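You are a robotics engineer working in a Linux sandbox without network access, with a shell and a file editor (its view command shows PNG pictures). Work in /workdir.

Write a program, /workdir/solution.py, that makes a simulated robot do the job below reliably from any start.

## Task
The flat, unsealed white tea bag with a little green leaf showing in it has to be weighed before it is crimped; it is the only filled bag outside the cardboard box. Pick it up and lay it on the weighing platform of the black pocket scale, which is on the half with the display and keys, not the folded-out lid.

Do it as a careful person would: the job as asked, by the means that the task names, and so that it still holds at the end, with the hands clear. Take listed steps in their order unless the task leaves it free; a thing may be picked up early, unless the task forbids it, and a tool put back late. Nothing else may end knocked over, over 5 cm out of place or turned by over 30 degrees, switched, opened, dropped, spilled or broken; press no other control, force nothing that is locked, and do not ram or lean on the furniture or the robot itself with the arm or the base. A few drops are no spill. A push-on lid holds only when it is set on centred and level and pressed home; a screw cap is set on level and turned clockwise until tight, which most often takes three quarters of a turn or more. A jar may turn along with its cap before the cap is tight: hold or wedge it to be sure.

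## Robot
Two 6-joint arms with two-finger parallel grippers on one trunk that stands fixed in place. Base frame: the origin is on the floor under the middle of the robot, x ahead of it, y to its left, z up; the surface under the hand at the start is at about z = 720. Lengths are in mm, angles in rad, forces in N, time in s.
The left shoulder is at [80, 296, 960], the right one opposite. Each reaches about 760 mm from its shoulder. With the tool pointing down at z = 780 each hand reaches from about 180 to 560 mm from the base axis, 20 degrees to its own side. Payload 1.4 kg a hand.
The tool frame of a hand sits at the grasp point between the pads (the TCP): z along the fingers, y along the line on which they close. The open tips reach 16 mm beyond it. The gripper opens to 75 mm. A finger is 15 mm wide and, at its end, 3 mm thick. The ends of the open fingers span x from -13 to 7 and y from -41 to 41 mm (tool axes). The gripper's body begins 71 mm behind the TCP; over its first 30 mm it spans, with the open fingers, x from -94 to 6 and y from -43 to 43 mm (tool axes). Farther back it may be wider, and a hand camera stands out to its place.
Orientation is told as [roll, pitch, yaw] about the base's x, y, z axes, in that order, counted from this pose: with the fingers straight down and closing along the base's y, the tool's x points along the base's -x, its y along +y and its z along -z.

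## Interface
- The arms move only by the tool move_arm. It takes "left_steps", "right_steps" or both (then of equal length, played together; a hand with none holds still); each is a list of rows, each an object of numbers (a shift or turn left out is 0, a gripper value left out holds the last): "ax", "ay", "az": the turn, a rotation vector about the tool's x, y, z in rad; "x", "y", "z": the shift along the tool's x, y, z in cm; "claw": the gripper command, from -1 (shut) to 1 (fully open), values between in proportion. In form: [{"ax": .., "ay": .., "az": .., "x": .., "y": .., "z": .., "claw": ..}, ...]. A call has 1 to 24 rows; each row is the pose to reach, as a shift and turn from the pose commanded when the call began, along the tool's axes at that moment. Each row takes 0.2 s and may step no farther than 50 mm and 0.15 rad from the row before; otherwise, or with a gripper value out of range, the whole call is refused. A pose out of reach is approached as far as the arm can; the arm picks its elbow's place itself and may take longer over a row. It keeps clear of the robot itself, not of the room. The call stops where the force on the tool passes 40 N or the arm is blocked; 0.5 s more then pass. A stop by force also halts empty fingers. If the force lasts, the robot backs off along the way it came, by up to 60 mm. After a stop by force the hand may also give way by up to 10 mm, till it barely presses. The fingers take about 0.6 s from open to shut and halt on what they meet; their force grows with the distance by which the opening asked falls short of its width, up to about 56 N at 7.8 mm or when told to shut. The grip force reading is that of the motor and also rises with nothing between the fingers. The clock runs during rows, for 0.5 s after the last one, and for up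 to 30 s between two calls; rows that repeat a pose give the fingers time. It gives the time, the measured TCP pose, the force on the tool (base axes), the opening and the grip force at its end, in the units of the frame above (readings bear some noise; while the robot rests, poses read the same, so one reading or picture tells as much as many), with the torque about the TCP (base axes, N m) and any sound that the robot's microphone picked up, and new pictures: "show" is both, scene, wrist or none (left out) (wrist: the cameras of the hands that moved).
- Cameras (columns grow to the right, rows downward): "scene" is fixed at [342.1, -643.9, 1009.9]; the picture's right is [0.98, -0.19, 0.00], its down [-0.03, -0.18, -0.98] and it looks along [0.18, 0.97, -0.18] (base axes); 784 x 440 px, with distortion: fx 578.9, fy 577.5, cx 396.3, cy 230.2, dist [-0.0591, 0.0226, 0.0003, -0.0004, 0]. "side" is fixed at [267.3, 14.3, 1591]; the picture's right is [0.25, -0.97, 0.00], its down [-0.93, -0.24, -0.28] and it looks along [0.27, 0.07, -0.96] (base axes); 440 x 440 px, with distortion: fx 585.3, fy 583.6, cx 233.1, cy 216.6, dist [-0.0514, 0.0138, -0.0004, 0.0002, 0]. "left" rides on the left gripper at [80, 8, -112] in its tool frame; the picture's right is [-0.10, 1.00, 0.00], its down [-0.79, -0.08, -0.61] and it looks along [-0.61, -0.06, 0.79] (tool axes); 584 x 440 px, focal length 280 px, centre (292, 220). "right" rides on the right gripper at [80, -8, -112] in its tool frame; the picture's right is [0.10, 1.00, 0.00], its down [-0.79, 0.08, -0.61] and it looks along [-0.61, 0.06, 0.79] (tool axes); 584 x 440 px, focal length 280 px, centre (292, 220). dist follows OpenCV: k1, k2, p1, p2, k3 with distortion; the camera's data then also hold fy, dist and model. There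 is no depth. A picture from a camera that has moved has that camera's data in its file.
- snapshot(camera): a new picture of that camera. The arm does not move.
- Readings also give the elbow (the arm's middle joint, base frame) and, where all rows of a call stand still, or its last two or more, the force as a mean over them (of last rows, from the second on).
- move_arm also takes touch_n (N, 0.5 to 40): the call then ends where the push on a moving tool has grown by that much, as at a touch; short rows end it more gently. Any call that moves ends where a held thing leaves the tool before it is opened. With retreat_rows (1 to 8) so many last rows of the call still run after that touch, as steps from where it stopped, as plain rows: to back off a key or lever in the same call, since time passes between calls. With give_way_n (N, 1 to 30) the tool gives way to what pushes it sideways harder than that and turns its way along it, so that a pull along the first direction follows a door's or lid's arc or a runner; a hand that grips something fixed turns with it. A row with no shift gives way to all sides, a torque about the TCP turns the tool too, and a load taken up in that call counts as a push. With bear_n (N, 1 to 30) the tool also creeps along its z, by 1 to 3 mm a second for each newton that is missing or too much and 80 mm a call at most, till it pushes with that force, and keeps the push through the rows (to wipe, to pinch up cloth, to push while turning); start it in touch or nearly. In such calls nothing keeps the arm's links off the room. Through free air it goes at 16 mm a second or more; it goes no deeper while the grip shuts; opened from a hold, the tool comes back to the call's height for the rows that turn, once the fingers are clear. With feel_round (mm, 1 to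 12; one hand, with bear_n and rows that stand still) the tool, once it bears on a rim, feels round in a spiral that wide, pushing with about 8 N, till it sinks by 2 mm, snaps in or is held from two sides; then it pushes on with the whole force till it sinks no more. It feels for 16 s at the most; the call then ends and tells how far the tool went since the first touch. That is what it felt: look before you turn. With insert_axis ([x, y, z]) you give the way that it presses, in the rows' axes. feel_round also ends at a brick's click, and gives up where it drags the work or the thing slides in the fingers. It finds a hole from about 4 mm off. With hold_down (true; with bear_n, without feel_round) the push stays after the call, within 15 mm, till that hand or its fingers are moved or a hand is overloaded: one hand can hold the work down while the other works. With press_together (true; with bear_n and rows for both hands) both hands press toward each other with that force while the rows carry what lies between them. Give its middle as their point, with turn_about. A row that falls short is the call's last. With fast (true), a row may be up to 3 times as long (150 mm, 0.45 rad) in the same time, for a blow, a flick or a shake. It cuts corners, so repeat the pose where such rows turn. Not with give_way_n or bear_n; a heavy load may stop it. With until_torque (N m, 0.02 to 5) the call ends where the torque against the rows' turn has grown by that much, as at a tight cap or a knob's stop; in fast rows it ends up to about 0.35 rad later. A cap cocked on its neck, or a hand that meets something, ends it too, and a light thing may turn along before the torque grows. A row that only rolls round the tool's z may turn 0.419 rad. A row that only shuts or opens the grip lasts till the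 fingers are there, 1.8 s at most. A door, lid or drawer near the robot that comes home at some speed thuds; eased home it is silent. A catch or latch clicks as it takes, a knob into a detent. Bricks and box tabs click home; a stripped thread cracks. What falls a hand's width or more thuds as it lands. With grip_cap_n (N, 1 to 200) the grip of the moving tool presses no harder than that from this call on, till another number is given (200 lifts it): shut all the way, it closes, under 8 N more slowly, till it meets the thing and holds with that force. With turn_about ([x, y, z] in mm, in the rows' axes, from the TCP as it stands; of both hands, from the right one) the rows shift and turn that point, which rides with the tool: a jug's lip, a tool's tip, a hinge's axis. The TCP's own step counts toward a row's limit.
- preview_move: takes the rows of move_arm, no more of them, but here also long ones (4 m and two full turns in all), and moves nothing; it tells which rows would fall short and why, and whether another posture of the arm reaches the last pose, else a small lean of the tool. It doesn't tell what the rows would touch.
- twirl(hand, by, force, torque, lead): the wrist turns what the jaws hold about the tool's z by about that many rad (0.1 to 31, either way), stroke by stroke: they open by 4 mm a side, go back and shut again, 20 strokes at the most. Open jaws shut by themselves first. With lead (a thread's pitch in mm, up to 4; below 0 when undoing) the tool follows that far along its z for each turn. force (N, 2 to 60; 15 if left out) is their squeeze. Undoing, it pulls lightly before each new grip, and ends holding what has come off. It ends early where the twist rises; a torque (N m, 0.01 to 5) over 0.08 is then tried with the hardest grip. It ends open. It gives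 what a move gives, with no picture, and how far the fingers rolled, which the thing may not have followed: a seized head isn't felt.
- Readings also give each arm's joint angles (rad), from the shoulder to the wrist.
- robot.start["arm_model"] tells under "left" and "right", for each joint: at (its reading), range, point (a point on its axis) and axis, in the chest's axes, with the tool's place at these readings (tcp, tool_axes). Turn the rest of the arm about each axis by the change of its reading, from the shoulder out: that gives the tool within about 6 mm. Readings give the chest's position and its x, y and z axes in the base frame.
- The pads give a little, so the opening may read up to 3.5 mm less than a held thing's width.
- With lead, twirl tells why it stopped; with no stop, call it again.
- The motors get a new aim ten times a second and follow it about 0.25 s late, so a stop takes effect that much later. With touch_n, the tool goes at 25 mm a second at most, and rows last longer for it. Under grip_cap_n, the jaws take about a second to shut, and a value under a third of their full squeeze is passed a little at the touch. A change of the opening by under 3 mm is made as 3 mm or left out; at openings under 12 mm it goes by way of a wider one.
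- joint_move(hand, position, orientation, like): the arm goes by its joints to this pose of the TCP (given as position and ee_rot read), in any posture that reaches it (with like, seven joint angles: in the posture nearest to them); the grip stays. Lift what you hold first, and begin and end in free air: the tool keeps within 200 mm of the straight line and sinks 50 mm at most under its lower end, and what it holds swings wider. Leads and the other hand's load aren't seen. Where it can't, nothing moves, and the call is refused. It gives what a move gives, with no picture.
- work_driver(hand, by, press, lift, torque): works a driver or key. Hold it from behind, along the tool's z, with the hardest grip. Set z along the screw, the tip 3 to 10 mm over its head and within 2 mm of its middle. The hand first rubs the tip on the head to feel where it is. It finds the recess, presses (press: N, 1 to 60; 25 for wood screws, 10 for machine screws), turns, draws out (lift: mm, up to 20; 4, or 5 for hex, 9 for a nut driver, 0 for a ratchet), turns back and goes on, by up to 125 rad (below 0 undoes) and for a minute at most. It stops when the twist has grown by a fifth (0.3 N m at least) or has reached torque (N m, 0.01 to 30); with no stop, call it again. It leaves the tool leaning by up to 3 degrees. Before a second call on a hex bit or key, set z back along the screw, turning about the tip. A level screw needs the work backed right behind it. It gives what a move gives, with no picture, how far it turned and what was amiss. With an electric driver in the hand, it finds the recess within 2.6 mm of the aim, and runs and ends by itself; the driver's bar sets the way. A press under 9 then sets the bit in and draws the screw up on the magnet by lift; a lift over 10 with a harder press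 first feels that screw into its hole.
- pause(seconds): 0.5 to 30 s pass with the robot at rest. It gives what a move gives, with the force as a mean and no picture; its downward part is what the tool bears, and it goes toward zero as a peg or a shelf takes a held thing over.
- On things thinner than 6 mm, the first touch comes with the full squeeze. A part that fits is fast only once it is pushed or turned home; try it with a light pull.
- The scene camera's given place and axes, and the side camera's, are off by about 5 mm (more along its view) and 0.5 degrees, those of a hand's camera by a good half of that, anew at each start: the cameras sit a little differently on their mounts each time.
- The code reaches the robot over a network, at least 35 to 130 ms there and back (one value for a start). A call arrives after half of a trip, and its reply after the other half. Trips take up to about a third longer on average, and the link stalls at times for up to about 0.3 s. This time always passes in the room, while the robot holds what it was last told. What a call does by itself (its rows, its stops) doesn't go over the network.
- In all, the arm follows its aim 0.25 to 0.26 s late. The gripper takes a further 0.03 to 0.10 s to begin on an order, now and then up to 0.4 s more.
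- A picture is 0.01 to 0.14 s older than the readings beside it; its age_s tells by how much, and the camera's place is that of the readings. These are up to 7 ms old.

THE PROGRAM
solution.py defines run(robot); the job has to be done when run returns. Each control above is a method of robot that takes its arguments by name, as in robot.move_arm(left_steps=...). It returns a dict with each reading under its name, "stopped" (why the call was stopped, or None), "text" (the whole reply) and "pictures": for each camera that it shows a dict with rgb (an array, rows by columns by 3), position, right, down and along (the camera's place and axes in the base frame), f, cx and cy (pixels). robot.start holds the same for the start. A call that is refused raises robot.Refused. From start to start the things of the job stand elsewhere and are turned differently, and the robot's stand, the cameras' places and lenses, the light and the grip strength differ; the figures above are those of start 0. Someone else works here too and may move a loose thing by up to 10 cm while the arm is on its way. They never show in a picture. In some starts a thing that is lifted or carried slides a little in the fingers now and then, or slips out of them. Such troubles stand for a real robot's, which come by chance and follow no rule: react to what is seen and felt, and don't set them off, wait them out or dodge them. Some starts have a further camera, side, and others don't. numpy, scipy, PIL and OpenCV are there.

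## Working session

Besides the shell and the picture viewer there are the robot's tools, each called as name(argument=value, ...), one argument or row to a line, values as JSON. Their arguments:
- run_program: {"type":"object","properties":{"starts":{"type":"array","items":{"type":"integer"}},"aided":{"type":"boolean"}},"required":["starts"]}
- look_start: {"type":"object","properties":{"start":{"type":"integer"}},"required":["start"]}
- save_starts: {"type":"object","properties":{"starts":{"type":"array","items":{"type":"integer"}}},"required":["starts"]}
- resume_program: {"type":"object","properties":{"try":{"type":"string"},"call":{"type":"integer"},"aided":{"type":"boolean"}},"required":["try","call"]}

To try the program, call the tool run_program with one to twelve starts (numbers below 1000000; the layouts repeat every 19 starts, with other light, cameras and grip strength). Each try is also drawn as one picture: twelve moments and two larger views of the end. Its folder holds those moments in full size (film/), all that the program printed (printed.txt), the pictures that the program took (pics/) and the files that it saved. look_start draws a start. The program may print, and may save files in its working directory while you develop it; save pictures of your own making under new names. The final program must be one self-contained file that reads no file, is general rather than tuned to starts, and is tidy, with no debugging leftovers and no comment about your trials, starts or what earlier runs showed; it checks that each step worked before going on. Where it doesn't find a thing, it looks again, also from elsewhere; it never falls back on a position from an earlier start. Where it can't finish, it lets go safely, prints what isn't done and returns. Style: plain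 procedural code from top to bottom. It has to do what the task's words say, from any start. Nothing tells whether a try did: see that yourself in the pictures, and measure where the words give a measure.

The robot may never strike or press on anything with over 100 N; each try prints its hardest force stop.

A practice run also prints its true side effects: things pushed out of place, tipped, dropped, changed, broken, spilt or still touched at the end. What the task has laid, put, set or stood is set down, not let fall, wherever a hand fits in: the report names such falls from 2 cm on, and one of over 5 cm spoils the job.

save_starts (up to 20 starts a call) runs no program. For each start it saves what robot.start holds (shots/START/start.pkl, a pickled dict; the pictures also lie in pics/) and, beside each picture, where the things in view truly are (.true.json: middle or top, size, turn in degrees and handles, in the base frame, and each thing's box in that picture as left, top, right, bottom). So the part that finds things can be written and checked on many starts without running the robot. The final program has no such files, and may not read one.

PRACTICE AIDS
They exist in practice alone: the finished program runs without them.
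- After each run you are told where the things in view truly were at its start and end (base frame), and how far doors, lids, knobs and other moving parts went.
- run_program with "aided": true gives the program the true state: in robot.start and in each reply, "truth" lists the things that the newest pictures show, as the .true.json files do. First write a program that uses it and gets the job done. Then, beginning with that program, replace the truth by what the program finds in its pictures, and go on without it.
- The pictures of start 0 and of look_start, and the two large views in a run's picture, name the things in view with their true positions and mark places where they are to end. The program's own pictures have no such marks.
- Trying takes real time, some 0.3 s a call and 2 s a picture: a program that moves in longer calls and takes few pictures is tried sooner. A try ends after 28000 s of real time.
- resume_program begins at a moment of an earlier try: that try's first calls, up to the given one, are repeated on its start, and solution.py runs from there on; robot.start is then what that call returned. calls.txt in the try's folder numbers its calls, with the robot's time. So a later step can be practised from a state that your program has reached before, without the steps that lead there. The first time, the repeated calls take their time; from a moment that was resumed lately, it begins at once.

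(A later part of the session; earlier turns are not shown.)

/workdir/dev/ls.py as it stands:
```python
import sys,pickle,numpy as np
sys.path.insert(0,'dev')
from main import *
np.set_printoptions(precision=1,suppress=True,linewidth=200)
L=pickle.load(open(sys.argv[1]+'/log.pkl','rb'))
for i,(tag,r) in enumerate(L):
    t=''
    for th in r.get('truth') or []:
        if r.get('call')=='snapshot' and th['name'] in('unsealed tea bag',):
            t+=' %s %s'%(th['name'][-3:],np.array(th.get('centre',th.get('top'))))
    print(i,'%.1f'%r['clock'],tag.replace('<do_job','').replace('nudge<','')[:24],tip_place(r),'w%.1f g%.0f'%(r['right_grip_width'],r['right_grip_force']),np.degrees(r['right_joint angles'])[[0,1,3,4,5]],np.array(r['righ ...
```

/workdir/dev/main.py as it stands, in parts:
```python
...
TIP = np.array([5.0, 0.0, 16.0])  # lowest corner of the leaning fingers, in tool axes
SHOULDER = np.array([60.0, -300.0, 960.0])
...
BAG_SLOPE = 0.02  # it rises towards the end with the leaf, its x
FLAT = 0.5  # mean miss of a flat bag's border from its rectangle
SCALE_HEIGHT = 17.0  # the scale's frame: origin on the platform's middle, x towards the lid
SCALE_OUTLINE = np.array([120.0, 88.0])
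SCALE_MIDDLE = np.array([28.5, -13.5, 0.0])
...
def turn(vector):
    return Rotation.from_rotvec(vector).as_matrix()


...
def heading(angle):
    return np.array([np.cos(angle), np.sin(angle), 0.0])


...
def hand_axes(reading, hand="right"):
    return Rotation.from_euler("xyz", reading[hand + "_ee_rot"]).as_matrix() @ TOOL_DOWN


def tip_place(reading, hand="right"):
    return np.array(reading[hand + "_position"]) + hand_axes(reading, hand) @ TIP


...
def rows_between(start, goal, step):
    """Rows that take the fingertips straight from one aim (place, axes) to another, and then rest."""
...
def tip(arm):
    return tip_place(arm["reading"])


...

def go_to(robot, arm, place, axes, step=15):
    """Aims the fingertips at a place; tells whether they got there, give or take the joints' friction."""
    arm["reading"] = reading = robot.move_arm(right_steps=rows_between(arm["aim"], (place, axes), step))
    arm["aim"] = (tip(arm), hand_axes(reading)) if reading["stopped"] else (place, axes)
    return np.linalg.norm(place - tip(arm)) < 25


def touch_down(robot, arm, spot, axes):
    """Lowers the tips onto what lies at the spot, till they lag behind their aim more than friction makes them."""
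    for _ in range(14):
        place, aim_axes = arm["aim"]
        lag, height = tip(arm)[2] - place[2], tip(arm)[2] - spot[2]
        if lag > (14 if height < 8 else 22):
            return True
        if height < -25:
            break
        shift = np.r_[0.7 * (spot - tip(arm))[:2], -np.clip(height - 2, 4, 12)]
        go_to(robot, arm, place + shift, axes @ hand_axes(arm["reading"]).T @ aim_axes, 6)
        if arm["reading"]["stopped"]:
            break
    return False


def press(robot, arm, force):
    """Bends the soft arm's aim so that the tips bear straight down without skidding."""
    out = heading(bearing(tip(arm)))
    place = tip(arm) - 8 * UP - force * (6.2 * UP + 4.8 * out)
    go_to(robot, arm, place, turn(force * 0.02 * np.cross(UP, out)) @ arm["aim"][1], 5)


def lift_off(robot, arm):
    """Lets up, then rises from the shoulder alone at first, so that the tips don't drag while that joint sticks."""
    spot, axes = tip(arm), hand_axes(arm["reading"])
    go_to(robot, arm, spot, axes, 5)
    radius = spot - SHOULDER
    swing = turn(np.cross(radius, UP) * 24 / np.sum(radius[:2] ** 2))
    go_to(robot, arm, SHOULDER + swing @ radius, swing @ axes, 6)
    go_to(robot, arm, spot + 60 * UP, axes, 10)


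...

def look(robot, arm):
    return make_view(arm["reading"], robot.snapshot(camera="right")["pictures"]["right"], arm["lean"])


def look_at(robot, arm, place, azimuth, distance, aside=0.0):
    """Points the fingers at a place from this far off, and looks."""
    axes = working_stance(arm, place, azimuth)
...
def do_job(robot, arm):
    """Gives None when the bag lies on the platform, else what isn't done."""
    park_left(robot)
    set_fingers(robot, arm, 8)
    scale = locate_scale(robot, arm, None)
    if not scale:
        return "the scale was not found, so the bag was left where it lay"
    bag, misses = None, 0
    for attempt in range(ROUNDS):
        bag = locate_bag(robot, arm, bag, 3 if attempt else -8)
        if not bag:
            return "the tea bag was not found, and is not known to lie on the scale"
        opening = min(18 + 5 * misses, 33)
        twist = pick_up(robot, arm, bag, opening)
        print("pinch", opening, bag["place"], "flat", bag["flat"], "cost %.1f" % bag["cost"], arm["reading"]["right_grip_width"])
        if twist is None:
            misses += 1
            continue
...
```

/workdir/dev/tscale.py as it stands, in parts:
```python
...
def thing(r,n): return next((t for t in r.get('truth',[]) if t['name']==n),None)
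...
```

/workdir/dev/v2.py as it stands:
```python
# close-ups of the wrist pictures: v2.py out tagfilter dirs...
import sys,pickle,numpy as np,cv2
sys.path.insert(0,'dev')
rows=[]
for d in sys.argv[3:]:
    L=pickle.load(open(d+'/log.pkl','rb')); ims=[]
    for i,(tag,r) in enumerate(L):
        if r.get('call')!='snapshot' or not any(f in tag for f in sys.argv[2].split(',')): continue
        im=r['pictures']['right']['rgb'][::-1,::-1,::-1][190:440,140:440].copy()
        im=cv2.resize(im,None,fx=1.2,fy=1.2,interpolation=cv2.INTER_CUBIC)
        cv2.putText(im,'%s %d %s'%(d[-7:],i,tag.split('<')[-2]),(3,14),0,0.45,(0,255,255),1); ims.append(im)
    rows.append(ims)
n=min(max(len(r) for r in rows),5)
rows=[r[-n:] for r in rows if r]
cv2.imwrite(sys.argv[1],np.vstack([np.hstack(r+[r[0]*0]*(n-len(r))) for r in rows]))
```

View /tmp/v.png

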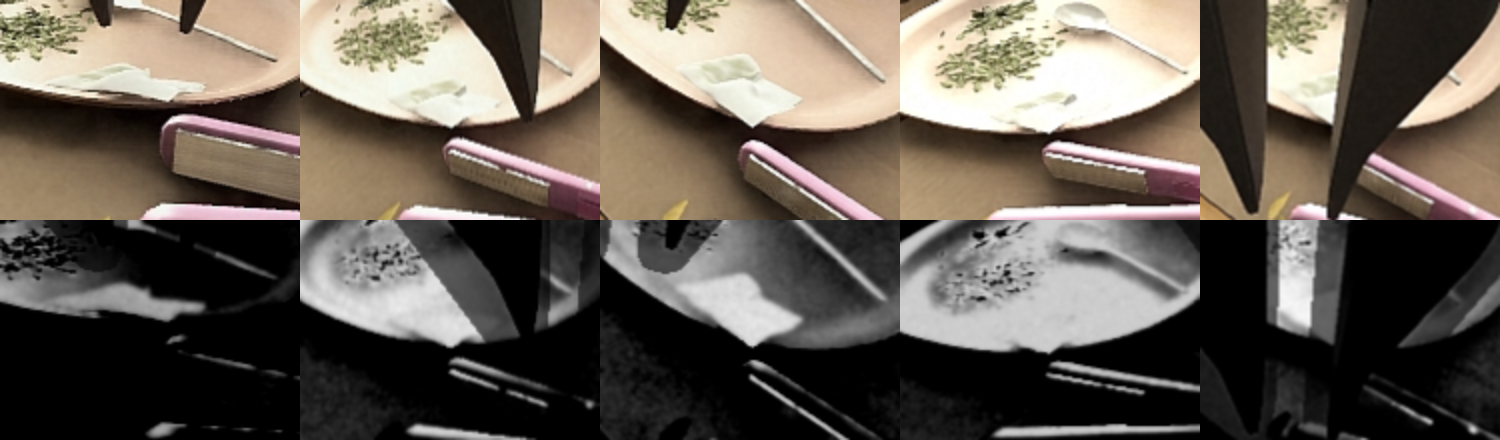

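```bash
cd /workdir; python - <<'E'
s=open('dev/main.py').read()
def rep(a,b):
    global s
    assert s.count(a)==1,a
    s=s.replace(a,b)
rep('''def look(robot, arm):
''','''def look(robot, arm):
    """Takes a picture. The hand is in free air then, so an aim far from it is out of date."""
    if np.linalg.norm(arm["aim"][0] - tip(arm)) > 18:
        print("resync", arm["aim"][0] - tip(arm))
        arm["aim"] = tip(arm), hand_axes(arm["reading"])
''')
rep('3 if attempt else -8','LIKE_CREASED if attempt else LIKE_FLAT')
rep('60, 8)','60, LIKE_CREASED)')
rep('''FLAT = 0.5  # mean miss of a flat bag's border from its rectangle
''','''FLAT = 0.5  # mean miss of a flat bag's border from its rectangle
LIKE_FLAT, LIKE_CREASED = -8.0, 7.0  # highest cost of a patch that is taken for the bag
''')
open('dev/main.py','w').write(s)
E
cat > dev/stale.py <<'E'

# dev only: hands the program stale places, as if things had been moved
_locate_scale, _look_around = locate_scale, look_around
STATE = {"scale": False, "bag": False}
def stale(robot, thing, salt):
    rng = np.random.default_rng(int(abs(robot.start["right_position"][0]) * 10) + salt)
    shift = 100 * heading(rng.uniform(0, 2 * np.pi))
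    print("STALE", shift)
    return dict(thing, place=thing["place"] + shift, yaw=thing["yaw"] + rng.uniform(-0.7, 0.7))
def locate_scale(robot, arm, scale):
    found = _locate_scale(robot, arm, scale)
    if found and not STATE["scale"]:
        STATE["scale"] = True
        return stale(robot, found, 0)
    return found
def look_around(robot, arm, finder):
    found = _look_around(robot, arm, finder)
    if found and "contour" in found and not STATE["bag"]:
        STATE["bag"] = True
        return stale(robot, found, 1)
    return found
E
cat dev/main.py dev/dbg.py dev/stale.py > solution.py; python -c "import solution"
```

```text
(no output)
```

run_program(
  starts=[50,51,52,53,54,55],
  aided=true,
)

```text
start 50: the program ran to its end; ended at 88 s after 43 calls; force stops 0; side effects: none; picture: runs/016_start50/film.png
truly, at the start (base frame, mm): unsealed tea bag middle [549.0, 113.0, 725.0], its own corners [[571.0, 153.0, 726.0], [517.0, 146.0, 726.0], [527.0, 76.0, 725.0], [581.0, 84.0, 725.0]], 100% lying open; scale platform top [673.0, -91.0, 740.0], turned -30.0 degrees; crimping iron jaw middle [551.0, -43.0, 735.0], turned to 16.0 degrees (shut 16.0, open 0.0); dried leaf middle [524.0, 26.0, 724.0], turned 45.0 degrees; dried leaf middle [536.0, 38.0, 724.0], turned 8.0 degrees; mini crimping iron middle [582.0, -62.0, 735.0], turned 93.0 degrees; scale power key middle [663.0, -142.0, 737.0], slid to -0.0 (shut 0.0, open 2.0); scale tare key middle [668.0, -132.0, 737.0], slid to -0.0 (shut 0.0, open 2.0); pocket scale middle [664.0, -102.0, 732.0], turned -30.0 degrees
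truly, at the end (base frame, mm): unsealed tea bag middle [670.0, -94.0, 743.0], its own corners [[702.0, -70.0, 741.0], [649.0, -58.0, 742.0], [639.0, -121.0, 741.0], [693.0, -124.0, 745.0]], 93% lying open; scale platform top [673.0, -91.0, 740.0], turned -30.0 degrees; crimping iron jaw middle [551.0, -43.0, 735.0], turned to 16.0 degrees (shut 16.0, open 0.0); dried leaf middle [524.0, 26.0, 724.0], turned 45.0 degrees; dried leaf middle [536.0, 38.0, 724.0], turned 8.0 degrees; crimping iron switch middle [589.0, -81.0, 747.0], slid to 7.0 (shut 0.0, open 7.0); mini crimping iron middle [582.0, -62.0, 735.0], turned 93.0 degrees; pocket scale middle [664.0, -102.0, 732.0], turned -30.0 degrees; scale power key middle [663.0, -142.0, 737.0], slid to -0.0 (shut 0.0, open 2.0); scale tare key middle [668.0, -132.0, 737.0], slid to -0.0 (shut 0.0, open 2.0); scale lid middle [717.0, -132.0, 739.0], turned to 180.0 degrees (shut 0.0, open 180.0); dried leaf middle [595.0, 348.0, 724.0], turned 15.0 degrees; plastic spoon middle [719.0, 76.0, 730.0], turned 71.0 degrees; plastic plate middle [715.0, 110.0, 734.0], turned -90.0 degrees; dry stalk middle [697.0, -191.0, 724.0], turned -90.0 degrees; leaf sack middle [677.0, -357.0, 908.0], turned -90.0 degrees
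truly, parts that move: crimping iron jaw turns from 16 (shut) to 0 (open) degrees: 16 at the start, 16 to 16 on the way, 16 at the end; scale power key slides from 0 (shut) to 2 (open) mm: -0 at the start, -0 to -0 on the way, -0 at the end; scale tare key slides from 0 (shut) to 2 (open) mm: -0 at the start, -0 to -0 on the way, -0 at the end; scale lid turns from 0 (shut) to 180 (open) degrees: 180 at the start, 180 to 180 on the way, 180 at the end; crimping iron switch slides from 0 (shut) to 7 (open) mm: 7 at the start, 7 to 7 on the way, 7 at the end
STALE [-96.   27.9   0. ]
STALE [ 77.5 -63.2   0. ]
touch 0.0 3.9
pinch 18 [560.7 119.5 724.7] flat True cost -18.9 1.9
off [-6.1 -3.8  4. ] fit 0.91 cost -6.6
The tea bag lies on the weighing platform.

start 51: the program ran to its end; ended at 89 s after 46 calls; force stops 0; side effects: none; picture: runs/016_start51/film.png
truly, at the start (base frame, mm): unsealed tea bag middle [499.0, 113.0, 725.0], its own corners [[521.0, 153.0, 726.0], [467.0, 146.0, 726.0], [477.0, 76.0, 725.0], [531.0, 84.0, 725.0]], 100% lying open; scale platform top [644.0, -99.0, 740.0], turned -180.0 degrees; dried leaf middle [474.0, 26.0, 724.0], turned 45.0 degrees; dried leaf middle [486.0, 38.0, 724.0], turned 8.0 degrees; crimping iron jaw middle [501.0, -43.0, 735.0], turned to 16.0 degrees (shut 16.0, open 0.0); crimping iron switch middle [539.0, -81.0, 747.0], slid to 7.0 (shut 0.0, open 7.0); mini crimping iron middle [532.0, -62.0, 735.0], turned 93.0 degrees; scale lid middle [585.0, -86.0, 739.0], turned to 180.0 degrees (shut 0.0, open 180.0); scale tare key middle [627.0, -61.0, 737.0], slid to -0.0 (shut 0.0, open 2.0); scale power key middle [627.0, -50.0, 737.0], slid to -0.0 (shut 0.0, open 2.0); dried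 leaf middle [545.0, 348.0, 724.0], turned 15.0 degrees; leaf sack middle [627.0, -357.0, 908.0], turned -90.0 degrees; pocket scale middle [646.0, -85.0, 732.0], turned -180.0 degrees; plastic plate middle [665.0, 110.0, 734.0], turned -90.0 degrees; dried leaf middle [639.0, -209.0, 724.0], turned 10.0 degrees; dry stalk middle [647.0, -191.0, 724.0], turned -90.0 degrees
truly, at the end (base frame, mm): unsealed tea bag middle [641.0, -99.0, 743.0], its own corners [[674.0, -79.0, 740.0], [623.0, -62.0, 742.0], [610.0, -124.0, 743.0], [665.0, -127.0, 741.0]], 84% lying open; scale platform top [644.0, -99.0, 740.0], turned -180.0 degrees; crimping iron jaw middle [501.0, -43.0, 735.0], turned to 16.0 degrees (shut 16.0, open 0.0); dried leaf middle [474.0, 26.0, 724.0], turned 45.0 degrees; crimping iron switch middle [539.0, -81.0, 747.0], slid to 7.0 (shut 0.0, open 7.0); mini crimping iron middle [532.0, -62.0, 735.0], turned 93.0 degrees; dried leaf middle [486.0, 38.0, 724.0], turned 8.0 degrees; scale lid middle [585.0, -86.0, 739.0], turned to 180.0 degrees (shut 0.0, open 180.0); scale power key middle [627.0, -50.0, 737.0], slid to -0.0 (shut 0.0, open 2.0); scale tare key middle [627.0, -61.0, 737.0], slid to -0.0 (shut 0.0, open 2.0); pocket scale middle [646.0, -85.0, 732.0], turned -180.0 degrees; dried leaf middle [545.0, 348.0, 724.0], turned 15.0 degrees; plastic spoon middle [669.0, 76.0, 730.0], turned 71.0 degrees; plastic plate middle [665.0, 110.0, 734.0], turned -90.0 degrees; dry stalk middle [647.0, -191.0, 724.0], turned -90.0 degrees; dried leaf middle [639.0, -209.0, 724.0], turned 10.0 degrees
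truly, parts that move: crimping iron jaw turns from 16 (shut) to 0 (open) degrees: 16 at the start, 16 to 16 on the way, 16 at the end; crimping iron switch slides from 0 (shut) to 7 (open) mm: 7 at the start, 7 to 7 on the way, 7 at the end; scale lid turns from 0 (shut) to 180 (open) degrees: 180 at the start, 180 to 180 on the way, 180 at the end; scale tare key slides from 0 (shut) to 2 (open) mm: -0 at the start, -0 to -0 on the way, -0 at the end; scale power key slides from 0 (shut) to 2 (open) mm: -0 at the start, -0 to -0 on the way, -0 at the end
STALE [-26.7 -96.4   0. ]
STALE [55.6 83.1  0. ]
touch 0.0 2.2
pinch 18 [506.1 123.1 730.7] flat True cost -19.4 1.6
off [-0.5 -0.6  4. ] fit 0.90 cost -4.7
The tea bag lies on the weighing platform.

start 52: the program ran to its end; ended at 99 s after 48 calls; force stops 0; side effects: none; picture: runs/016_start52/film.png
truly, at the start (base frame, mm): unsealed tea bag middle [499.0, 113.0, 725.0], its own corners [[521.0, 153.0, 726.0], [467.0, 146.0, 726.0], [477.0, 76.0, 725.0], [531.0, 84.0, 725.0]], 100% lying open; scale platform top [657.0, -120.0, 740.0], turned -171.0 degrees; dried leaf middle [486.0, 38.0, 724.0], turned 8.0 degrees; dried leaf middle [474.0, 26.0, 724.0], turned 45.0 degrees; crimping iron jaw middle [501.0, -43.0, 735.0], turned to 16.0 degrees (shut 16.0, open 0.0); mini crimping iron middle [532.0, -62.0, 735.0], turned 93.0 degrees; dried leaf middle [552.0, 294.0, 724.0], turned -15.0 degrees; leaf sack middle [627.0, -357.0, 908.0], turned -90.0 degrees; scale lid middle [597.0, -116.0, 739.0], turned to 180.0 degrees (shut 0.0, open 180.0); scale tare key middle [634.0, -85.0, 737.0], slid to -0.0 (shut 0.0, open 2.0); scale power key middle [633.0, -74.0, 737.0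], slid to -0.0 (shut 0.0, open 2.0); dried leaf middle [621.0, 354.0, 724.0], turned -28.0 degrees; plastic plate middle [665.0, 110.0, 734.0], turned -90.0 degrees; pocket scale middle [657.0, -106.0, 732.0], turned -171.0 degrees; plastic spoon middle [669.0, 76.0, 730.0], turned 71.0 degrees; crimping iron cord middle [552.0, -490.0, 729.0]
truly, at the end (base frame, mm): unsealed tea bag middle [660.0, -126.0, 743.0], its own corners [[685.0, -95.0, 741.0], [632.0, -96.0, 743.0], [639.0, -160.0, 742.0], [692.0, -147.0, 741.0]], 88% lying open; scale platform top [657.0, -120.0, 740.0], turned -171.0 degrees; crimping iron jaw middle [501.0, -43.0, 735.0], turned to 16.0 degrees (shut 16.0, open 0.0); crimping iron switch middle [539.0, -81.0, 747.0], slid to 7.0 (shut 0.0, open 7.0); dried leaf middle [474.0, 26.0, 724.0], turned 45.0 degrees; mini crimping iron middle [532.0, -62.0, 735.0], turned 93.0 degrees; dried leaf middle [486.0, 38.0, 724.0], turned 8.0 degrees; scale lid middle [597.0, -116.0, 739.0], turned to 180.0 degrees (shut 0.0, open 180.0); scale power key middle [633.0, -74.0, 737.0], slid to -0.0 (shut 0.0, open 2.0); scale tare key middle [634.0, -85.0, 737.0], slid to -0.0 (shut 0.0, open 2.0); pocket scale middle [657.0, -106.0, 732.0], turned -171.0 degrees; plastic spoon middle [669.0, 76.0, 730.0], turned 71.0 degrees; dried leaf middle [552.0, 294.0, 724.0], turned -15.0 degrees; plastic plate middle [665.0, 110.0, 734.0], turned -90.0 degrees; dried leaf middle [621.0, 354.0, 724.0], turned -28.0 degrees; leaf sack middle [627.0, -357.0, 908.0], turned -90.0 degrees
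truly, parts that move: crimping iron jaw turns from 16 (shut) to 0 (open) degrees: 16 at the start, 16 to 16 on the way, 16 at the end; scale lid turns from 0 (shut) to 180 (open) degrees: 180 at the start, 180 to 180 on the way, 180 at the end; scale tare key slides from 0 (shut) to 2 (open) mm: -0 at the start, -0 to -0 on the way, -0 at the end; scale power key slides from 0 (shut) to 2 (open) mm: -0 at the start, -0 to -0 on the way, -0 at the end; crimping iron switch slides from 0 (shut) to 7 (open) mm: 7 at the start, 7 to 7 on the way, 7 at the end
STALE [41.5 91.   0. ]
STALE [44.7 89.4  0. ]
touch 0.0 6.5
pinch 18 [498.6 130.6 731.2] flat True cost -17.9 1.5
off [ 1.9 -5.1  4. ] fit 1.00 cost -5.2
The tea bag lies on the weighing platform.

start 53: the program ran to its end; ended at 100 s after 52 calls; force stops 0; side effects: none; picture: runs/016_start53/film.png
truly, at the start (base frame, mm): unsealed tea bag middle [499.0, 113.0, 725.0], its own corners [[521.0, 153.0, 726.0], [467.0, 146.0, 726.0], [477.0, 76.0, 725.0], [531.0, 84.0, 725.0]], 100% lying open; scale platform top [604.0, -73.0, 740.0], turned -8.0 degrees; crimping iron switch middle [539.0, -81.0, 747.0], slid to 7.0 (shut 0.0, open 7.0); crimping iron jaw middle [501.0, -43.0, 735.0], turned to 16.0 degrees (shut 16.0, open 0.0); mini crimping iron middle [532.0, -62.0, 735.0], turned 93.0 degrees; dried leaf middle [474.0, 26.0, 724.0], turned 45.0 degrees; dried leaf middle [486.0, 38.0, 724.0], turned 8.0 degrees; leaf sack middle [627.0, -357.0, 908.0], turned -90.0 degrees; scale power key middle [614.0, -124.0, 737.0], slid to -0.0 (shut 0.0, open 2.0); pocket scale middle [600.0, -86.0, 732.0], turned -8.0 degrees; scale tare key middle [615.0, -113.0, 737.0], slid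 to -0.0 (shut 0.0, open 2.0); dry stalk middle [647.0, -191.0, 724.0], turned -90.0 degrees; scale lid middle [660.0, -94.0, 739.0], turned to 180.0 degrees (shut 0.0, open 180.0); plastic plate middle [665.0, 110.0, 734.0], turned -90.0 degrees; crimping iron cord middle [552.0, -490.0, 729.0]; plastic spoon middle [669.0, 76.0, 730.0], turned 71.0 degrees
truly, at the end (base frame, mm): unsealed tea bag middle [603.0, -75.0, 743.0], its own corners [[638.0, -54.0, 741.0], [586.0, -36.0, 740.0], [571.0, -102.0, 743.0], [623.0, -107.0, 749.0]], 95% lying open; scale platform top [604.0, -73.0, 740.0], turned -8.0 degrees; crimping iron jaw middle [501.0, -43.0, 735.0], turned to 16.0 degrees (shut 16.0, open 0.0); dried leaf middle [474.0, 26.0, 724.0], turned 45.0 degrees; crimping iron switch middle [539.0, -81.0, 747.0], slid to 7.0 (shut 0.0, open 7.0); dried leaf middle [486.0, 38.0, 724.0], turned 8.0 degrees; mini crimping iron middle [532.0, -62.0, 735.0], turned 93.0 degrees; pocket scale middle [600.0, -86.0, 732.0], turned -8.0 degrees; scale tare key middle [616.0, -113.0, 737.0], slid to -0.0 (shut 0.0, open 2.0); scale power key middle [614.0, -124.0, 737.0], slid to -0.0 (shut 0.0, open 2.0); scale lid middle [660.0, -94.0, 739.0], turned to 180.0 degrees (shut 0.0, open 180.0); plastic spoon middle [669.0, 76.0, 730.0], turned 71.0 degrees; plastic plate middle [665.0, 110.0, 734.0], turned -90.0 degrees; dry stalk middle [647.0, -191.0, 724.0], turned -90.0 degrees; dried leaf middle [621.0, 354.0, 724.0], turned -28.0 degrees; leaf sack middle [627.0, -357.0, 908.0], turned -90.0 degrees
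truly, parts that move: crimping iron switch slides from 0 (shut) to 7 (open) mm: 7 at the start, 7 to 7 on the way, 7 at the end; crimping iron jaw turns from 16 (shut) to 0 (open) degrees: 16 at the start, 16 to 16 on the way, 16 at the end; scale power key slides from 0 (shut) to 2 (open) mm: -0 at the start, -0 to -0 on the way, -0 at the end; scale tare key slides from 0 (shut) to 2 (open) mm: -0 at the start, -0 to -0 on the way, -0 at the end; scale lid turns from 0 (shut) to 180 (open) degrees: 180 at the start, 180 to 180 on the way, 180 at the end
STALE [-98.1  19.4   0. ]
STALE [ 84.7 -53.2   0. ]
touch 0.0 3.7
pinch 18 [511.7 120.3 727.6] flat True cost -19.2 1.9
off [-3.2 -3.3  4. ] fit 1.00 cost -7.3
The tea bag lies on the weighing platform.

start 54: the program ran to its end; ended at 94 s after 46 calls; force stops 0; side effects: none; picture: runs/016_start54/film.png
truly, at the start (base frame, mm): unsealed tea bag middle [499.0, 163.0, 725.0], its own corners [[521.0, 203.0, 726.0], [467.0, 196.0, 726.0], [477.0, 127.0, 725.0], [531.0, 134.0, 725.0]], 100% lying open; scale platform top [657.0, -54.0, 740.0], turned -129.0 degrees; dried leaf middle [474.0, 76.0, 724.0], turned 45.0 degrees; dried leaf middle [486.0, 88.0, 724.0], turned 8.0 degrees; crimping iron jaw middle [501.0, 7.0, 735.0], turned to 16.0 degrees (shut 16.0, open 0.0); mini crimping iron middle [532.0, -12.0, 735.0], turned 93.0 degrees; scale lid middle [609.0, -92.0, 739.0], turned to 180.0 degrees (shut 0.0, open 180.0); scale power key middle [608.0, -37.0, 737.0], slid to -0.0 (shut 0.0, open 2.0); scale tare key middle [617.0, -44.0, 737.0], slid to -0.0 (shut 0.0, open 2.0); dried leaf middle [545.0, 398.0, 724.0], turned 15.0 degrees; plastic plate middle [665.0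, 160.0, 734.0], turned -90.0 degrees; pocket scale middle [648.0, -44.0, 732.0], turned -129.0 degrees; leaf sack middle [627.0, -307.0, 908.0], turned -90.0 degrees; plastic spoon middle [669.0, 126.0, 730.0], turned 71.0 degrees; dried leaf middle [621.0, 405.0, 724.0], turned -28.0 degrees
truly, at the end (base frame, mm): unsealed tea bag middle [656.0, -52.0, 743.0], its own corners [[692.0, -48.0, 741.0], [652.0, -11.0, 740.0], [618.0, -69.0, 744.0], [668.0, -88.0, 741.0]], 91% lying open; scale platform top [657.0, -54.0, 740.0], turned -129.0 degrees; crimping iron jaw middle [501.0, 7.0, 735.0], turned to 16.0 degrees (shut 16.0, open 0.0); crimping iron switch middle [539.0, -31.0, 747.0], slid to 7.0 (shut 0.0, open 7.0); mini crimping iron middle [532.0, -12.0, 735.0], turned 93.0 degrees; dried leaf middle [474.0, 76.0, 724.0], turned 45.0 degrees; dried leaf middle [486.0, 88.0, 724.0], turned 8.0 degrees; scale power key middle [608.0, -37.0, 737.0], slid to -0.0 (shut 0.0, open 2.0); scale tare key middle [617.0, -44.0, 737.0], slid to -0.0 (shut 0.0, open 2.0); scale lid middle [609.0, -92.0, 739.0], turned to 180.0 degrees (shut 0.0, open 180.0); pocket scale middle [648.0, -44.0, 732.0], turned -129.0 degrees; dried leaf middle [545.0, 398.0, 724.0], turned 15.0 degrees; plastic spoon middle [669.0, 126.0, 730.0], turned 71.0 degrees; plastic plate middle [665.0, 160.0, 734.0], turned -90.0 degrees; leaf sack middle [627.0, -307.0, 908.0], turned -90.0 degrees; dried leaf middle [621.0, 405.0, 724.0], turned -28.0 degrees
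truly, parts that move: crimping iron jaw turns from 16 (shut) to 0 (open) degrees: 16 at the start, 16 to 16 on the way, 16 at the end; scale lid turns from 0 (shut) to 180 (open) degrees: 180 at the start, 180 to 180 on the way, 180 at the end; scale power key slides from 0 (shut) to 2 (open) mm: -0 at the start, -0 to -0 on the way, -0 at the end; scale tare key slides from 0 (shut) to 2 (open) mm: -0 at the start, -0 to -0 on the way, -0 at the end; crimping iron switch slides from 0 (shut) to 7 (open) mm: 7 at the start, 7 to 7 on the way, 7 at the end
STALE [-4.9 99.9  0. ]
STALE [28.1 96.   0. ]
touch 0.0 0.8
pinch 18 [509.6 171.2 726.9] flat True cost -19.2 1.4
off [-3.7  1.3  4. ] fit 0.99 cost -8.8
The tea bag lies on the weighing platform.

start 55: the program ran to its end; ended at 99 s after 51 calls; force stops 0; side effects: none; picture: runs/016_start55/film.png
truly, at the start (base frame, mm): unsealed tea bag middle [499.0, 113.0, 725.0], its own corners [[521.0, 153.0, 726.0], [467.0, 146.0, 726.0], [477.0, 76.0, 725.0], [531.0, 84.0, 725.0]], 100% lying open; scale platform top [645.0, -88.0, 740.0], turned -43.0 degrees; crimping iron switch middle [539.0, -81.0, 747.0], slid to 7.0 (shut 0.0, open 7.0); crimping iron jaw middle [501.0, -43.0, 735.0], turned to 16.0 degrees (shut 16.0, open 0.0); mini crimping iron middle [532.0, -62.0, 735.0], turned 93.0 degrees; dried leaf middle [474.0, 26.0, 724.0], turned 45.0 degrees; dried leaf middle [486.0, 38.0, 724.0], turned 8.0 degrees; scale power key middle [624.0, -135.0, 737.0], slid to -0.0 (shut 0.0, open 2.0); leaf sack middle [627.0, -357.0, 908.0], turned -90.0 degrees; scale tare key middle [632.0, -127.0, 737.0], slid to -0.0 (shut 0.0, open 2.0); pocket scale middle [634.0, -96.0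, 732.0], turned -43.0 degrees; dry stalk middle [647.0, -191.0, 724.0], turned -90.0 degrees; scale lid middle [679.0, -138.0, 739.0], turned to 180.0 degrees (shut 0.0, open 180.0); dried leaf middle [545.0, 348.0, 724.0], turned 15.0 degrees; crimping iron cord middle [552.0, -490.0, 729.0]
truly, at the end (base frame, mm): unsealed tea bag middle [644.0, -88.0, 743.0], its own corners [[679.0, -67.0, 742.0], [627.0, -50.0, 742.0], [610.0, -111.0, 742.0], [665.0, -118.0, 742.0]], 91% lying open; scale platform top [645.0, -88.0, 740.0], turned -43.0 degrees; crimping iron jaw middle [501.0, -43.0, 735.0], turned to 16.0 degrees (shut 16.0, open 0.0); crimping iron switch middle [539.0, -81.0, 747.0], slid to 7.0 (shut 0.0, open 7.0); dried leaf middle [474.0, 26.0, 724.0], turned 45.0 degrees; mini crimping iron middle [532.0, -62.0, 735.0], turned 93.0 degrees; dried leaf middle [486.0, 38.0, 724.0], turned 8.0 degrees; pocket scale middle [634.0, -96.0, 732.0], turned -43.0 degrees; scale power key middle [624.0, -135.0, 737.0], slid to -0.0 (shut 0.0, open 2.0); scale tare key middle [632.0, -127.0, 737.0], slid to -0.0 (shut 0.0, open 2.0); scale lid middle [679.0, -138.0, 739.0], turned to 180.0 degrees (shut 0.0, open 180.0); dried leaf middle [545.0, 348.0, 724.0], turned 15.0 degrees; plastic spoon middle [669.0, 76.0, 730.0], turned 71.0 degrees; dry stalk middle [647.0, -191.0, 724.0], turned -90.0 degrees; plastic plate middle [665.0, 110.0, 734.0], turned -90.0 degrees; dried leaf middle [621.0, 354.0, 724.0], turned -28.0 degrees
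truly, parts that move: crimping iron switch slides from 0 (shut) to 7 (open) mm: 7 at the start, 7 to 7 on the way, 7 at the end; crimping iron jaw turns from 16 (shut) to 0 (open) degrees: 16 at the start, 16 to 16 on the way, 16 at the end; scale power key slides from 0 (shut) to 2 (open) mm: -0 at the start, -0 to -0 on the way, -0 at the end; scale tare key slides from 0 (shut) to 2 (open) mm: -0 at the start, -0 to -0 on the way, -0 at the end; scale lid turns from 0 (shut) to 180 (open) degrees: 180 at the start, 180 to 180 on the way, 180 at the end
STALE [98.5 17.1  0. ]
STALE [ 76.7 -64.2   0. ]
touch 0.0 7.3
pinch 18 [506.9 122.  728. ] flat True cost -16.6 1.6
resync [ 77.5 -64.3   1. ]
off [-4.9  0.3  4. ] fit 0.88 cost -3.7
The tea bag lies on the weighing platform.
```

```bash
cd /workdir; python - <<'E'
import pickle,sys,numpy as np
sys.path.insert(0,'dev')
from main import *
np.set_printoptions(precision=1,suppress=True,linewidth=200)
L=pickle.load(open('runs/016_start55/log.pkl','rb'))
for i,(tag,r) in enumerate(L):
    if 24<=i<=38 and r['call']!='snapshot':
        print(i,tag[:30],tip_place(r),np.round(r['right_ee_rot'],2),np.degrees(r['right_joint angles'])[[0,1,3,4,5]],r['right_grip_width'],r['text'].split('chest axes')[1][55:300].strip())
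E
```

```text
24 go_to<lift_off<pick_up<do_job [514.  129.8 747. ] [ 0.  -0.6  0.3] [ 46.   75.   38.4  33.6 104.8] 1.6 
25 go_to<lift_off<pick_up<do_job [514.  130.3 798.2] [ 0.  -0.6  0.3] [ 46.   73.8  29.   44.6 104.7] 1.6 
26 go_to<deliver<do_job [672.5  -7.2 788.5] [ 0.  -0.8  0. ] [ 29.4  82.5  20.1  32.8 109.6] 1.6 
28 go_to<look_at<locate_scale<loc [ 675.7 -112.   812.5] [ 0.  -0.9  0.1] [19.1 56.2 71.1  0.2 99.4] 1.6 
30 go_to<look_at<locate_scale<loc [677.3 -89.9 871.9] [ 0.  -0.9 -0.1] [ 23.9  56.3  56.9  16.5 113.8] 1.6 
32 go_to<look_around<look_around< [454.3 -22.2 873. ] [-0.  -0.4  0.3] [36.2 39.  72.8 47.6 96.9] 1.6 
34 go_to<look_at<locate_scale<loc [ 592.5 -126.5  845.9] [ 0.  -0.7  0.1] [19.3 43.4 77.1 22.1 96.3] 1.6 
36 go_to<deliver<do_job [650.3 -93.4 798.7] [ 0.  -0.7 -0.1] [ 22.3  65.7  46.9  31.  106.2] 1.6 
38 go_to<lay_down<deliver<do_job [649.4 -90.  780.3] [ 0.  -0.7 -0.1] [ 22.9  68.1  46.1  30.  107. ] 1.6 
```

```bash
cd /workdir; cp dev/main.py dev/main_v3.py; python - <<'E'
import re
s=open('dev/main.py').read()
def rep(a,b):
    global s
    assert s.count(a)==1,a
    s=s.replace(a,b)
rep('''    """Takes a picture. The hand is in free air then, so an aim far from it is out of date."""
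    if np.linalg.norm(arm["aim"][0] - tip(arm)) > 18:
        print("resync", arm["aim"][0] - tip(arm))
        arm["aim"] = tip(arm), hand_axes(arm["reading"])
''','')
rep('''def go_to(robot, arm, place, axes, step=15):
    """Aims the fingertips at a place; tells whether they got there, give or take the joints' friction."""
    arm["reading"] = reading = robot.move_arm(right_steps=rows_between(arm["aim"], (place, axes), step))
    arm["aim"] = (tip(arm), hand_axes(reading)) if reading["stopped"] else (place, axes)
    return np.linalg.norm(place - tip(arm)) < 25
''','''def aim_at(robot, arm, place, axes, step):
    """Aims the fingertips at a place, which may lie beyond what they touch."""
    arm["reading"] = reading = robot.move_arm(right_steps=rows_between(arm["aim"], (place, axes), step))
    arm["aim"] = (tip(arm), hand_axes(reading)) if reading["stopped"] else (place, axes)


def go_to(robot, arm, place, axes, step=15):
    """Moves through free air; tells whether the fingertips got there, give or take the joints' friction."""
    aim_at(robot, arm, place, axes, step)
    arrived = np.linalg.norm(place - tip(arm)) < 22
    if not arrived:
        arm["aim"] = tip(arm), hand_axes(arm["reading"])
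    return arrived
''')
rep('go_to(robot, arm, place + shift,','aim_at(robot, arm, place + shift,')
rep('go_to(robot, arm, place, turn(force','aim_at(robot, arm, place, turn(force')
rep('go_to(robot, arm, spot, axes, 5)','aim_at(robot, arm, spot, axes, 5)')
rep('go_to(robot, arm, SHOULDER + swing','aim_at(robot, arm, SHOULDER + swing')
s=re.sub(r'\n *print\("(touch|off|pinch|slip)[^\n]*','',s)
open('dev/main.py','w').write(s)
E
grep -n "print" dev/main.py; python - <<'E'
import pickle,sys,glob,numpy as np
sys.path.insert(0,'/workdir/dev')
from main import *
# how far free-air moves miss, in the plain runs
out={}
for d in glob.glob('/workdir/runs/01[123]_*'):
    L=pickle.load(open(d+'/log.pkl','rb')); r=L[0][1]; P=np.array(r['right_position']); A=hand_axes(r); prev=None
    for k,(tag,r) in enumerate(L[1:],1):
        rows=r['kw'].get('right_steps')
        if not rows: continue
        w=rows[-1]; P=P+A@(10*np.array([w.get(k,0) for k in 'xyz'])); A=A@turn([w.get(k,0) for k in('ax','ay','az')])
        if tag.startswith('go_to'):
            name=tag.split('<')[1]
            if name=='lift_off' and 'lift_off' in L[k+1][0]: continue
            out.setdefault(name,[]).append(np.linalg.norm(P+A@TIP-tip_place(r)))
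for k,v in out.items(): print(k,len(v),np.percentile(v,[50,95,100]).round(1))
E
sed -n '/^# Moving the hand/,$p' dev/main.py; awk 'length>120' dev/main.py; python -m pyflakes dev/main.py 2>&1 | head
```

```text
713:    print("Not done: " + undone + "." if undone else "The tea bag lies on the weighing platform.")
# Moving the hand; arm holds its last reading, its aim, its lean in tool axes and the table's height as felt

def stance(azimuth, tilt):
    """Tool axes with the fingers leaning out towards this azimuth and closing on a level line."""
    return turn([0, 0, azimuth]) @ turn([0, -tilt, 0]) @ TOOL_DOWN


def working_stance(arm, place, azimuth):
    """Leans just enough to reach the place with a bent elbow, with both fingertips truly level."""
    tilt = 0.68 + (apart(place, SHOULDER) - 640) / 230 + 0.3 * (azimuth - bearing(place)) ** 2
    axes = stance(azimuth, np.clip(tilt, 0.6, 0.94))
    return turn(-heading(azimuth) * (heading(azimuth) @ axes @ arm["lean"])) @ axes


def squared_azimuth(place, yaw):
    """The azimuth within easy reach that is most nearly square with this direction."""
    easy = bearing(place) - 0.15
    return easy + np.clip((yaw - easy + np.pi / 4) % (np.pi / 2) - np.pi / 4, -0.28, 0.28)


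def rows_between(start, goal, step):
    """Rows that take the fingertips straight from one aim (place, axes) to another, and then rest."""
    shift = start[1].T @ (goal[0] - start[0])
    spin = Rotation.from_matrix(start[1].T @ goal[1]).as_rotvec()
    count = int(np.clip(np.ceil(max(np.linalg.norm(shift) / step, np.linalg.norm(spin) / 0.08)), 1, 22))
    rows = []
    for share in np.minimum(np.arange(1, count + 3) / count, 1):
        offset = shift * share + TIP - turn(spin * share) @ TIP
        rows.append(dict(zip(("x", "y", "z", "ax", "ay", "az"), map(float, np.r_[offset / 10, spin * share]))))
    return rows


def tip(arm):
    return tip_place(arm["reading"])


def holds_bag(arm):
    return 0.15 < arm["reading"]["right_grip_width"] < 5


def set_fingers(robot, arm, opening):
    arm["reading"] = robot.move_arm(right_steps=[{"claw": opening / 37.5 - 1}] * 2)


def aim_at(robot, arm, place, axes, step):
    """Aims the fingertips at a place, which may lie beyond what they touch."""
    arm["reading"] = reading = robot.move_arm(right_steps=rows_between(arm["aim"], (place, axes), step))
    arm["aim"] = (tip(arm), hand_axes(reading)) if reading["stopped"] else (place, axes)


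def go_to(robot, arm, place, axes, step=15):
    """Moves through free air; tells whether the fingertips got there, give or take the joints' friction."""
    aim_at(robot, arm, place, axes, step)
    arrived = np.linalg.norm(place - tip(arm)) < 22
    if not arrived:
        arm["aim"] = tip(arm), hand_axes(arm["reading"])
    return arrived


def touch_down(robot, arm, spot, axes):
    """Lowers the tips onto what lies at the spot, till they lag behind their aim more than friction makes them."""
    for _ in range(14):
        place, aim_axes = arm["aim"]
        lag, height = tip(arm)[2] - place[2], tip(arm)[2] - spot[2]
        if lag > (14 if height < 8 else 22):
            return True
        if height < -25:
            break
        shift = np.r_[0.7 * (spot - tip(arm))[:2], -np.clip(height - 2, 4, 12)]
        aim_at(robot, arm, place + shift, axes @ hand_axes(arm["reading"]).T @ aim_axes, 6)
        if arm["reading"]["stopped"]:
            break
    return False


def press(robot, arm, force):
    """Bends the soft arm's aim so that the tips bear straight down without skidding."""
    out = heading(bearing(tip(arm)))
    place = tip(arm) - 8 * UP - force * (6.2 * UP + 4.8 * out)
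    aim_at(robot, arm, place, turn(force * 0.02 * np.cross(UP, out)) @ arm["aim"][1], 5)


def lift_off(robot, arm):
    """Lets up, then rises from the shoulder alone at first, so that the tips don't drag while that joint sticks."""
    spot, axes = tip(arm), hand_axes(arm["reading"])
    aim_at(robot, arm, spot, axes, 5)
    radius = spot - SHOULDER
    swing = turn(np.cross(radius, UP) * 24 / np.sum(radius[:2] ** 2))
    aim_at(robot, arm, SHOULDER + swing @ radius, swing @ axes, 6)
    go_to(robot, arm, spot + 60 * UP, axes, 10)


# Looking

def look(robot, arm):
    return make_view(arm["reading"], robot.snapshot(camera="right")["pictures"]["right"], arm["lean"])


def look_at(robot, arm, place, azimuth, distance, aside=0.0):
    """Points the fingers at a place from this far off, and looks."""
    axes = working_stance(arm, place, azimuth)
    go_to(robot, arm, place - distance * axes[:, 2] + aside * axes[:, 1], axes)
    return look(robot, arm)


def look_around(robot, arm, finder):
    for place, azimuth, tilt in LOOKOUTS:
        go_to(robot, arm, np.array(place, float), stance(azimuth, tilt))
        found = finder(look(robot, arm))
        if found:
            return found
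    return None


def note_lean(arm, thing):
    arm["lean"] = hand_axes(arm["reading"]).T @ thing["lean"]


def scale_in_view(arm, view, known):
    scale = find_scale(without_held_bag(view) if holds_bag(arm) else view, known)
    if scale and known:
        note_lean(arm, scale)
    return scale


def locate_scale(robot, arm, scale):
    """Finds the scale from close by, starting where it was last seen."""
    for _ in range(3):
        scale = scale or look_around(robot, arm, lambda view: scale_in_view(arm, view, None))
        if not scale:
            return None
        middle = scale_middle(scale)
        for swing, above in ((-0.15, 10), (-0.4, 55)):
            view = look_at(robot, arm, middle + above * UP, bearing(middle) + swing, 115)
            found = scale_in_view(arm, view, scale)
            if found:
                return found
        scale = None
    return None


def sight_from_aside(robot, arm, view, bag, azimuth, worst):
    """Places a creased bag, whose size tells nothing of its height, by a second look from the side."""
    other_view = look_at(robot, arm, bag["place"], azimuth, 110, 70)
    other = find_bag(other_view, bag["place"], 50, worst)
    if not other:
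        return bag
    pairs = [(plane_middle(view, bag["contour"], z)[0], plane_middle(other_view, other["contour"], z)[0])
             for z in bag["place"][2] + np.arange(-25, 35)]
    return dict(bag, place=np.mean(min(pairs, key=lambda pair: apart(*pair)), axis=0))


def locate_bag(robot, arm, bag, worst):
    """Finds the bag from close by, starting where it was last seen."""
    for _ in range(5):
        bag = bag or look_around(robot, arm, lambda view: find_bag(view, WORK_MIDDLE, WORK_REACH, worst))
        if not bag:
            return None
        expected = bag["place"]
        azimuth = squared_azimuth(expected, bag["yaw"])
        view = look_at(robot, arm, expected, azimuth, 110)
        bag = find_bag(view, expected, 140, worst)
        if not bag or apart(bag["place"], expected) > 50:
            continue
        if not bag["flat"]:
            return sight_from_aside(robot, arm, view, bag, azimuth, worst)
        note_lean(arm, bag)
        expected = bag["place"]
        bag = find_bag(look_at(robot, arm, expected, squared_azimuth(expected, bag["yaw"]), 60), expected, 140, worst)
        if bag and apart(bag["place"], expected) < 20:
            note_lean(arm, bag)
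            return bag
    return None


# The job

def park_left(robot):
    start = tip_place(robot.start, "left"), hand_axes(robot.start, "left")
    robot.move_arm(left_steps=rows_between(start, (LEFT_PARK, stance(-0.4, 0.1)), 25))


def pick_up(robot, arm, bag, opening):
    """Pinches a fold in the bag's middle and lifts it; gives the bag's turn from the hand's azimuth."""
    azimuth = squared_azimuth(bag["place"], bag["yaw"])
    axes = working_stance(arm, bag["place"], azimuth)
    set_fingers(robot, arm, opening)
    if not go_to(robot, arm, bag["place"] + 28 * UP, axes):
        return None
    if touch_down(robot, arm, bag["place"], axes):
        table = arm.setdefault("table", tip(arm)[2])
        press(robot, arm, TABLE_FORCE if tip(arm)[2] < table + 9 else LIGHT_FORCE)
        set_fingers(robot, arm, 0)
        if not holds_bag(arm) or arm["reading"]["right_grip_width"] < FOLD:
            set_fingers(robot, arm, opening)
    lift_off(robot, arm)
    return bag["yaw"] - azimuth if holds_bag(arm) else None


def lay_down(robot, arm, spot, azimuth, opening):
    """Sets the bag down, and opens the fingers on it so that they draw the fold flat again; tells whether it did."""
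    axes = working_stance(arm, spot, azimuth)
    landed = go_to(robot, arm, spot + 28 * UP, axes) and holds_bag(arm) and touch_down(robot, arm, spot, axes)
    if landed:
        press(robot, arm, LIGHT_FORCE)
        set_fingers(robot, arm, opening + 2)
    lift_off(robot, arm)
    return landed


def deliver(robot, arm, scale, twist, opening):
    """Carries the held bag over the platform, looks again and lays it down; gives the scale as then seen."""
    for _ in range(5):
        azimuth = squared_azimuth(scale["place"], scale["yaw"] - twist)
        go_to(robot, arm, scale["place"] + 48 * UP, working_stance(arm, scale["place"], azimuth))
        if not holds_bag(arm):
            return None
        found = scale_in_view(arm, look(robot, arm), scale)
        if found and apart(found["place"], tip(arm)) < 25 and lay_down(robot, arm, found["place"], azimuth, opening):
            return found
        scale = found or locate_scale(robot, arm, scale)
        if not scale or not holds_bag(arm):
            return None
    return None


def lies_on_platform(robot, arm, scale):
    """Looks whether the bag lies on the middle of the platform."""
    middle = scale_middle(scale)
    for swing, distance in ((-0.15, 115), (-0.4, 140)):
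        view = look_at(robot, arm, middle, bearing(middle) + swing, distance)
        bag = find_bag(view, scale["place"] + 3 * UP, 60, LIKE_CREASED)
        found = bag and find_scale(without(view, bag["contour"]), scale)
        if found:
            centre, _ = plane_middle(dict(view, lean=found["lean"]), bag["contour"], found["place"][2] + 4)
            return apart(centre, found["place"]) < CENTRED
    return False


def lay_back(robot, arm, bag, twist, opening):
    azimuth = bag["yaw"] - twist
    go_to(robot, arm, bag["place"] + 60 * UP, working_stance(arm, bag["place"], azimuth))
    lay_down(robot, arm, bag["place"], azimuth, opening)


def do_job(robot, arm):
    """Gives None when the bag lies on the platform, else what isn't done."""
    park_left(robot)
    set_fingers(robot, arm, 8)
    scale = locate_scale(robot, arm, None)
    if not scale:
        return "the scale was not found, so the bag was left where it lay"
    bag, misses = None, 0
    for attempt in range(ROUNDS):
        bag = locate_bag(robot, arm, bag, LIKE_CREASED if attempt else LIKE_FLAT)
        if not bag:
            return "the tea bag was not found, and is not known to lie on the scale"
        opening = min(18 + 5 * misses, 33)
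        twist = pick_up(robot, arm, bag, opening)
        if twist is None:
            misses += 1
            continue
        served = deliver(robot, arm, scale, twist, opening)
        if served:
            scale = served
            if lies_on_platform(robot, arm, scale):
                return None
            bag = dict(bag, place=scale["place"])
        elif holds_bag(arm):
            lay_back(robot, arm, bag, twist, opening)
            return "the platform was lost from sight or out of reach, so the bag was taken back"
        else:
            set_fingers(robot, arm, opening)
            bag = dict(bag, place=np.r_[tip(arm)[:2], bag["place"][2]])
    return "the tea bag does not lie on the middle of the platform"


def run(robot):
    arm = {"reading": robot.start, "aim": (tip_place(robot.start), hand_axes(robot.start)), "lean": np.zeros(3)}
    undone = do_job(robot, arm)
    place, azimuth, tilt = LOOKOUTS[0]
    go_to(robot, arm, np.array(place, float), stance(azimuth, tilt))
    print("Not done: " + undone + "." if undone else "The tea bag lies on the weighing platform.")
python3.13: No module named pyflakesTraceback (most recent call last):
  File "<stdin>", line 13, in <module>
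IndexError: list index out of range
```

```bash
cd /workdir; cat > dev/c2.py <<'E'
import pickle,sys,glob,numpy as np
sys.path.insert(0,'/workdir/dev')
from main import *
out={}
for d in glob.glob('/workdir/runs/01[123]_*'):
    L=pickle.load(open(d+'/log.pkl','rb')); r=L[0][1]; P=np.array(r['right_position']); A=hand_axes(r); prev=None
    for k,(tag,r) in enumerate(L[1:],1):
        rows=r['kw'].get('right_steps')
        if not rows: continue
        w=rows[-1]; P=P+A@(10*np.array([w.get(k,0) for k in 'xyz'])); A=A@turn([w.get(k,0) for k in('ax','ay','az')])
        if tag.startswith('go_to<'):
            name=tag.split('<')[1]
            if name=='lift_off' and 'lift_off' in L[k+1][0]: continue
            out.setdefault(name,[]).append(np.linalg.norm(P+A@TIP-tip_place(r)))
for k,v in out.items(): print(k,len(v),np.percentile(v,[50,95,100]).round(1))
E
python dev/c2.py; python dev/v2.py /tmp/v.png lies_on runs/015_start49 runs/015_start47 runs/016_start55; python dev/ls.py runs/015_start49 | grep -n "lies_on" | cut -c1-200;  for d in runs/01[1-6]_*; do python - $d <<'E'
import sys,pickle
L=pickle.load(open(sys.argv[1]+'/log.pkl','rb')); n=sum('lies_on' in t and r.get('call')=='snapshot' for t,r in L)
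if n>1: print(sys.argv[1],n)
E
done
```

```text
look_around 48 [ 4.6 10.8 11.6]
look_at 97 [ 5.3 10.3 21.2]
pick_up 24 [ 6.9  9.8 12.8]
touch_down 248 [10.8 19.4 20.7]
press 48 [40.  61.  62.5]
lift_off 48 [ 8.5 15.2 15.9]
carry 24 [ 6.4  9.7 10.9]
lay_down 24 [ 7.3 11.3 11.4]
64:63 111.8 look<look_at<lies_on_pla [ 548.5 -150.9  828. ] w20.3 g0 [18.8 37.3 90.3 19.3 97.7] [ 5.7  1.5 -0.6]  bag [ 636. -118.  744.]
66:65 115.4 look<look_at<lies_on_pla [ 532.5 -135.2  845.3] w20.3 g0 [ 23.   35.9  87.6  26.8 106.9] [-0.3 -0.4 -1.3]  bag [ 636. -118.  744.]
98:97 168.5 look<look_at<lies_on_pla [ 545.9 -151.4  829.8] w20.3 g0 [18.5 36.6 90.9 19.3 96.6] [ 4.2  1.9 -0.9]  bag [ 627. -119.  743.]
runs/011_start4 2
runs/015_start49 3
runs/016_start52 2
```

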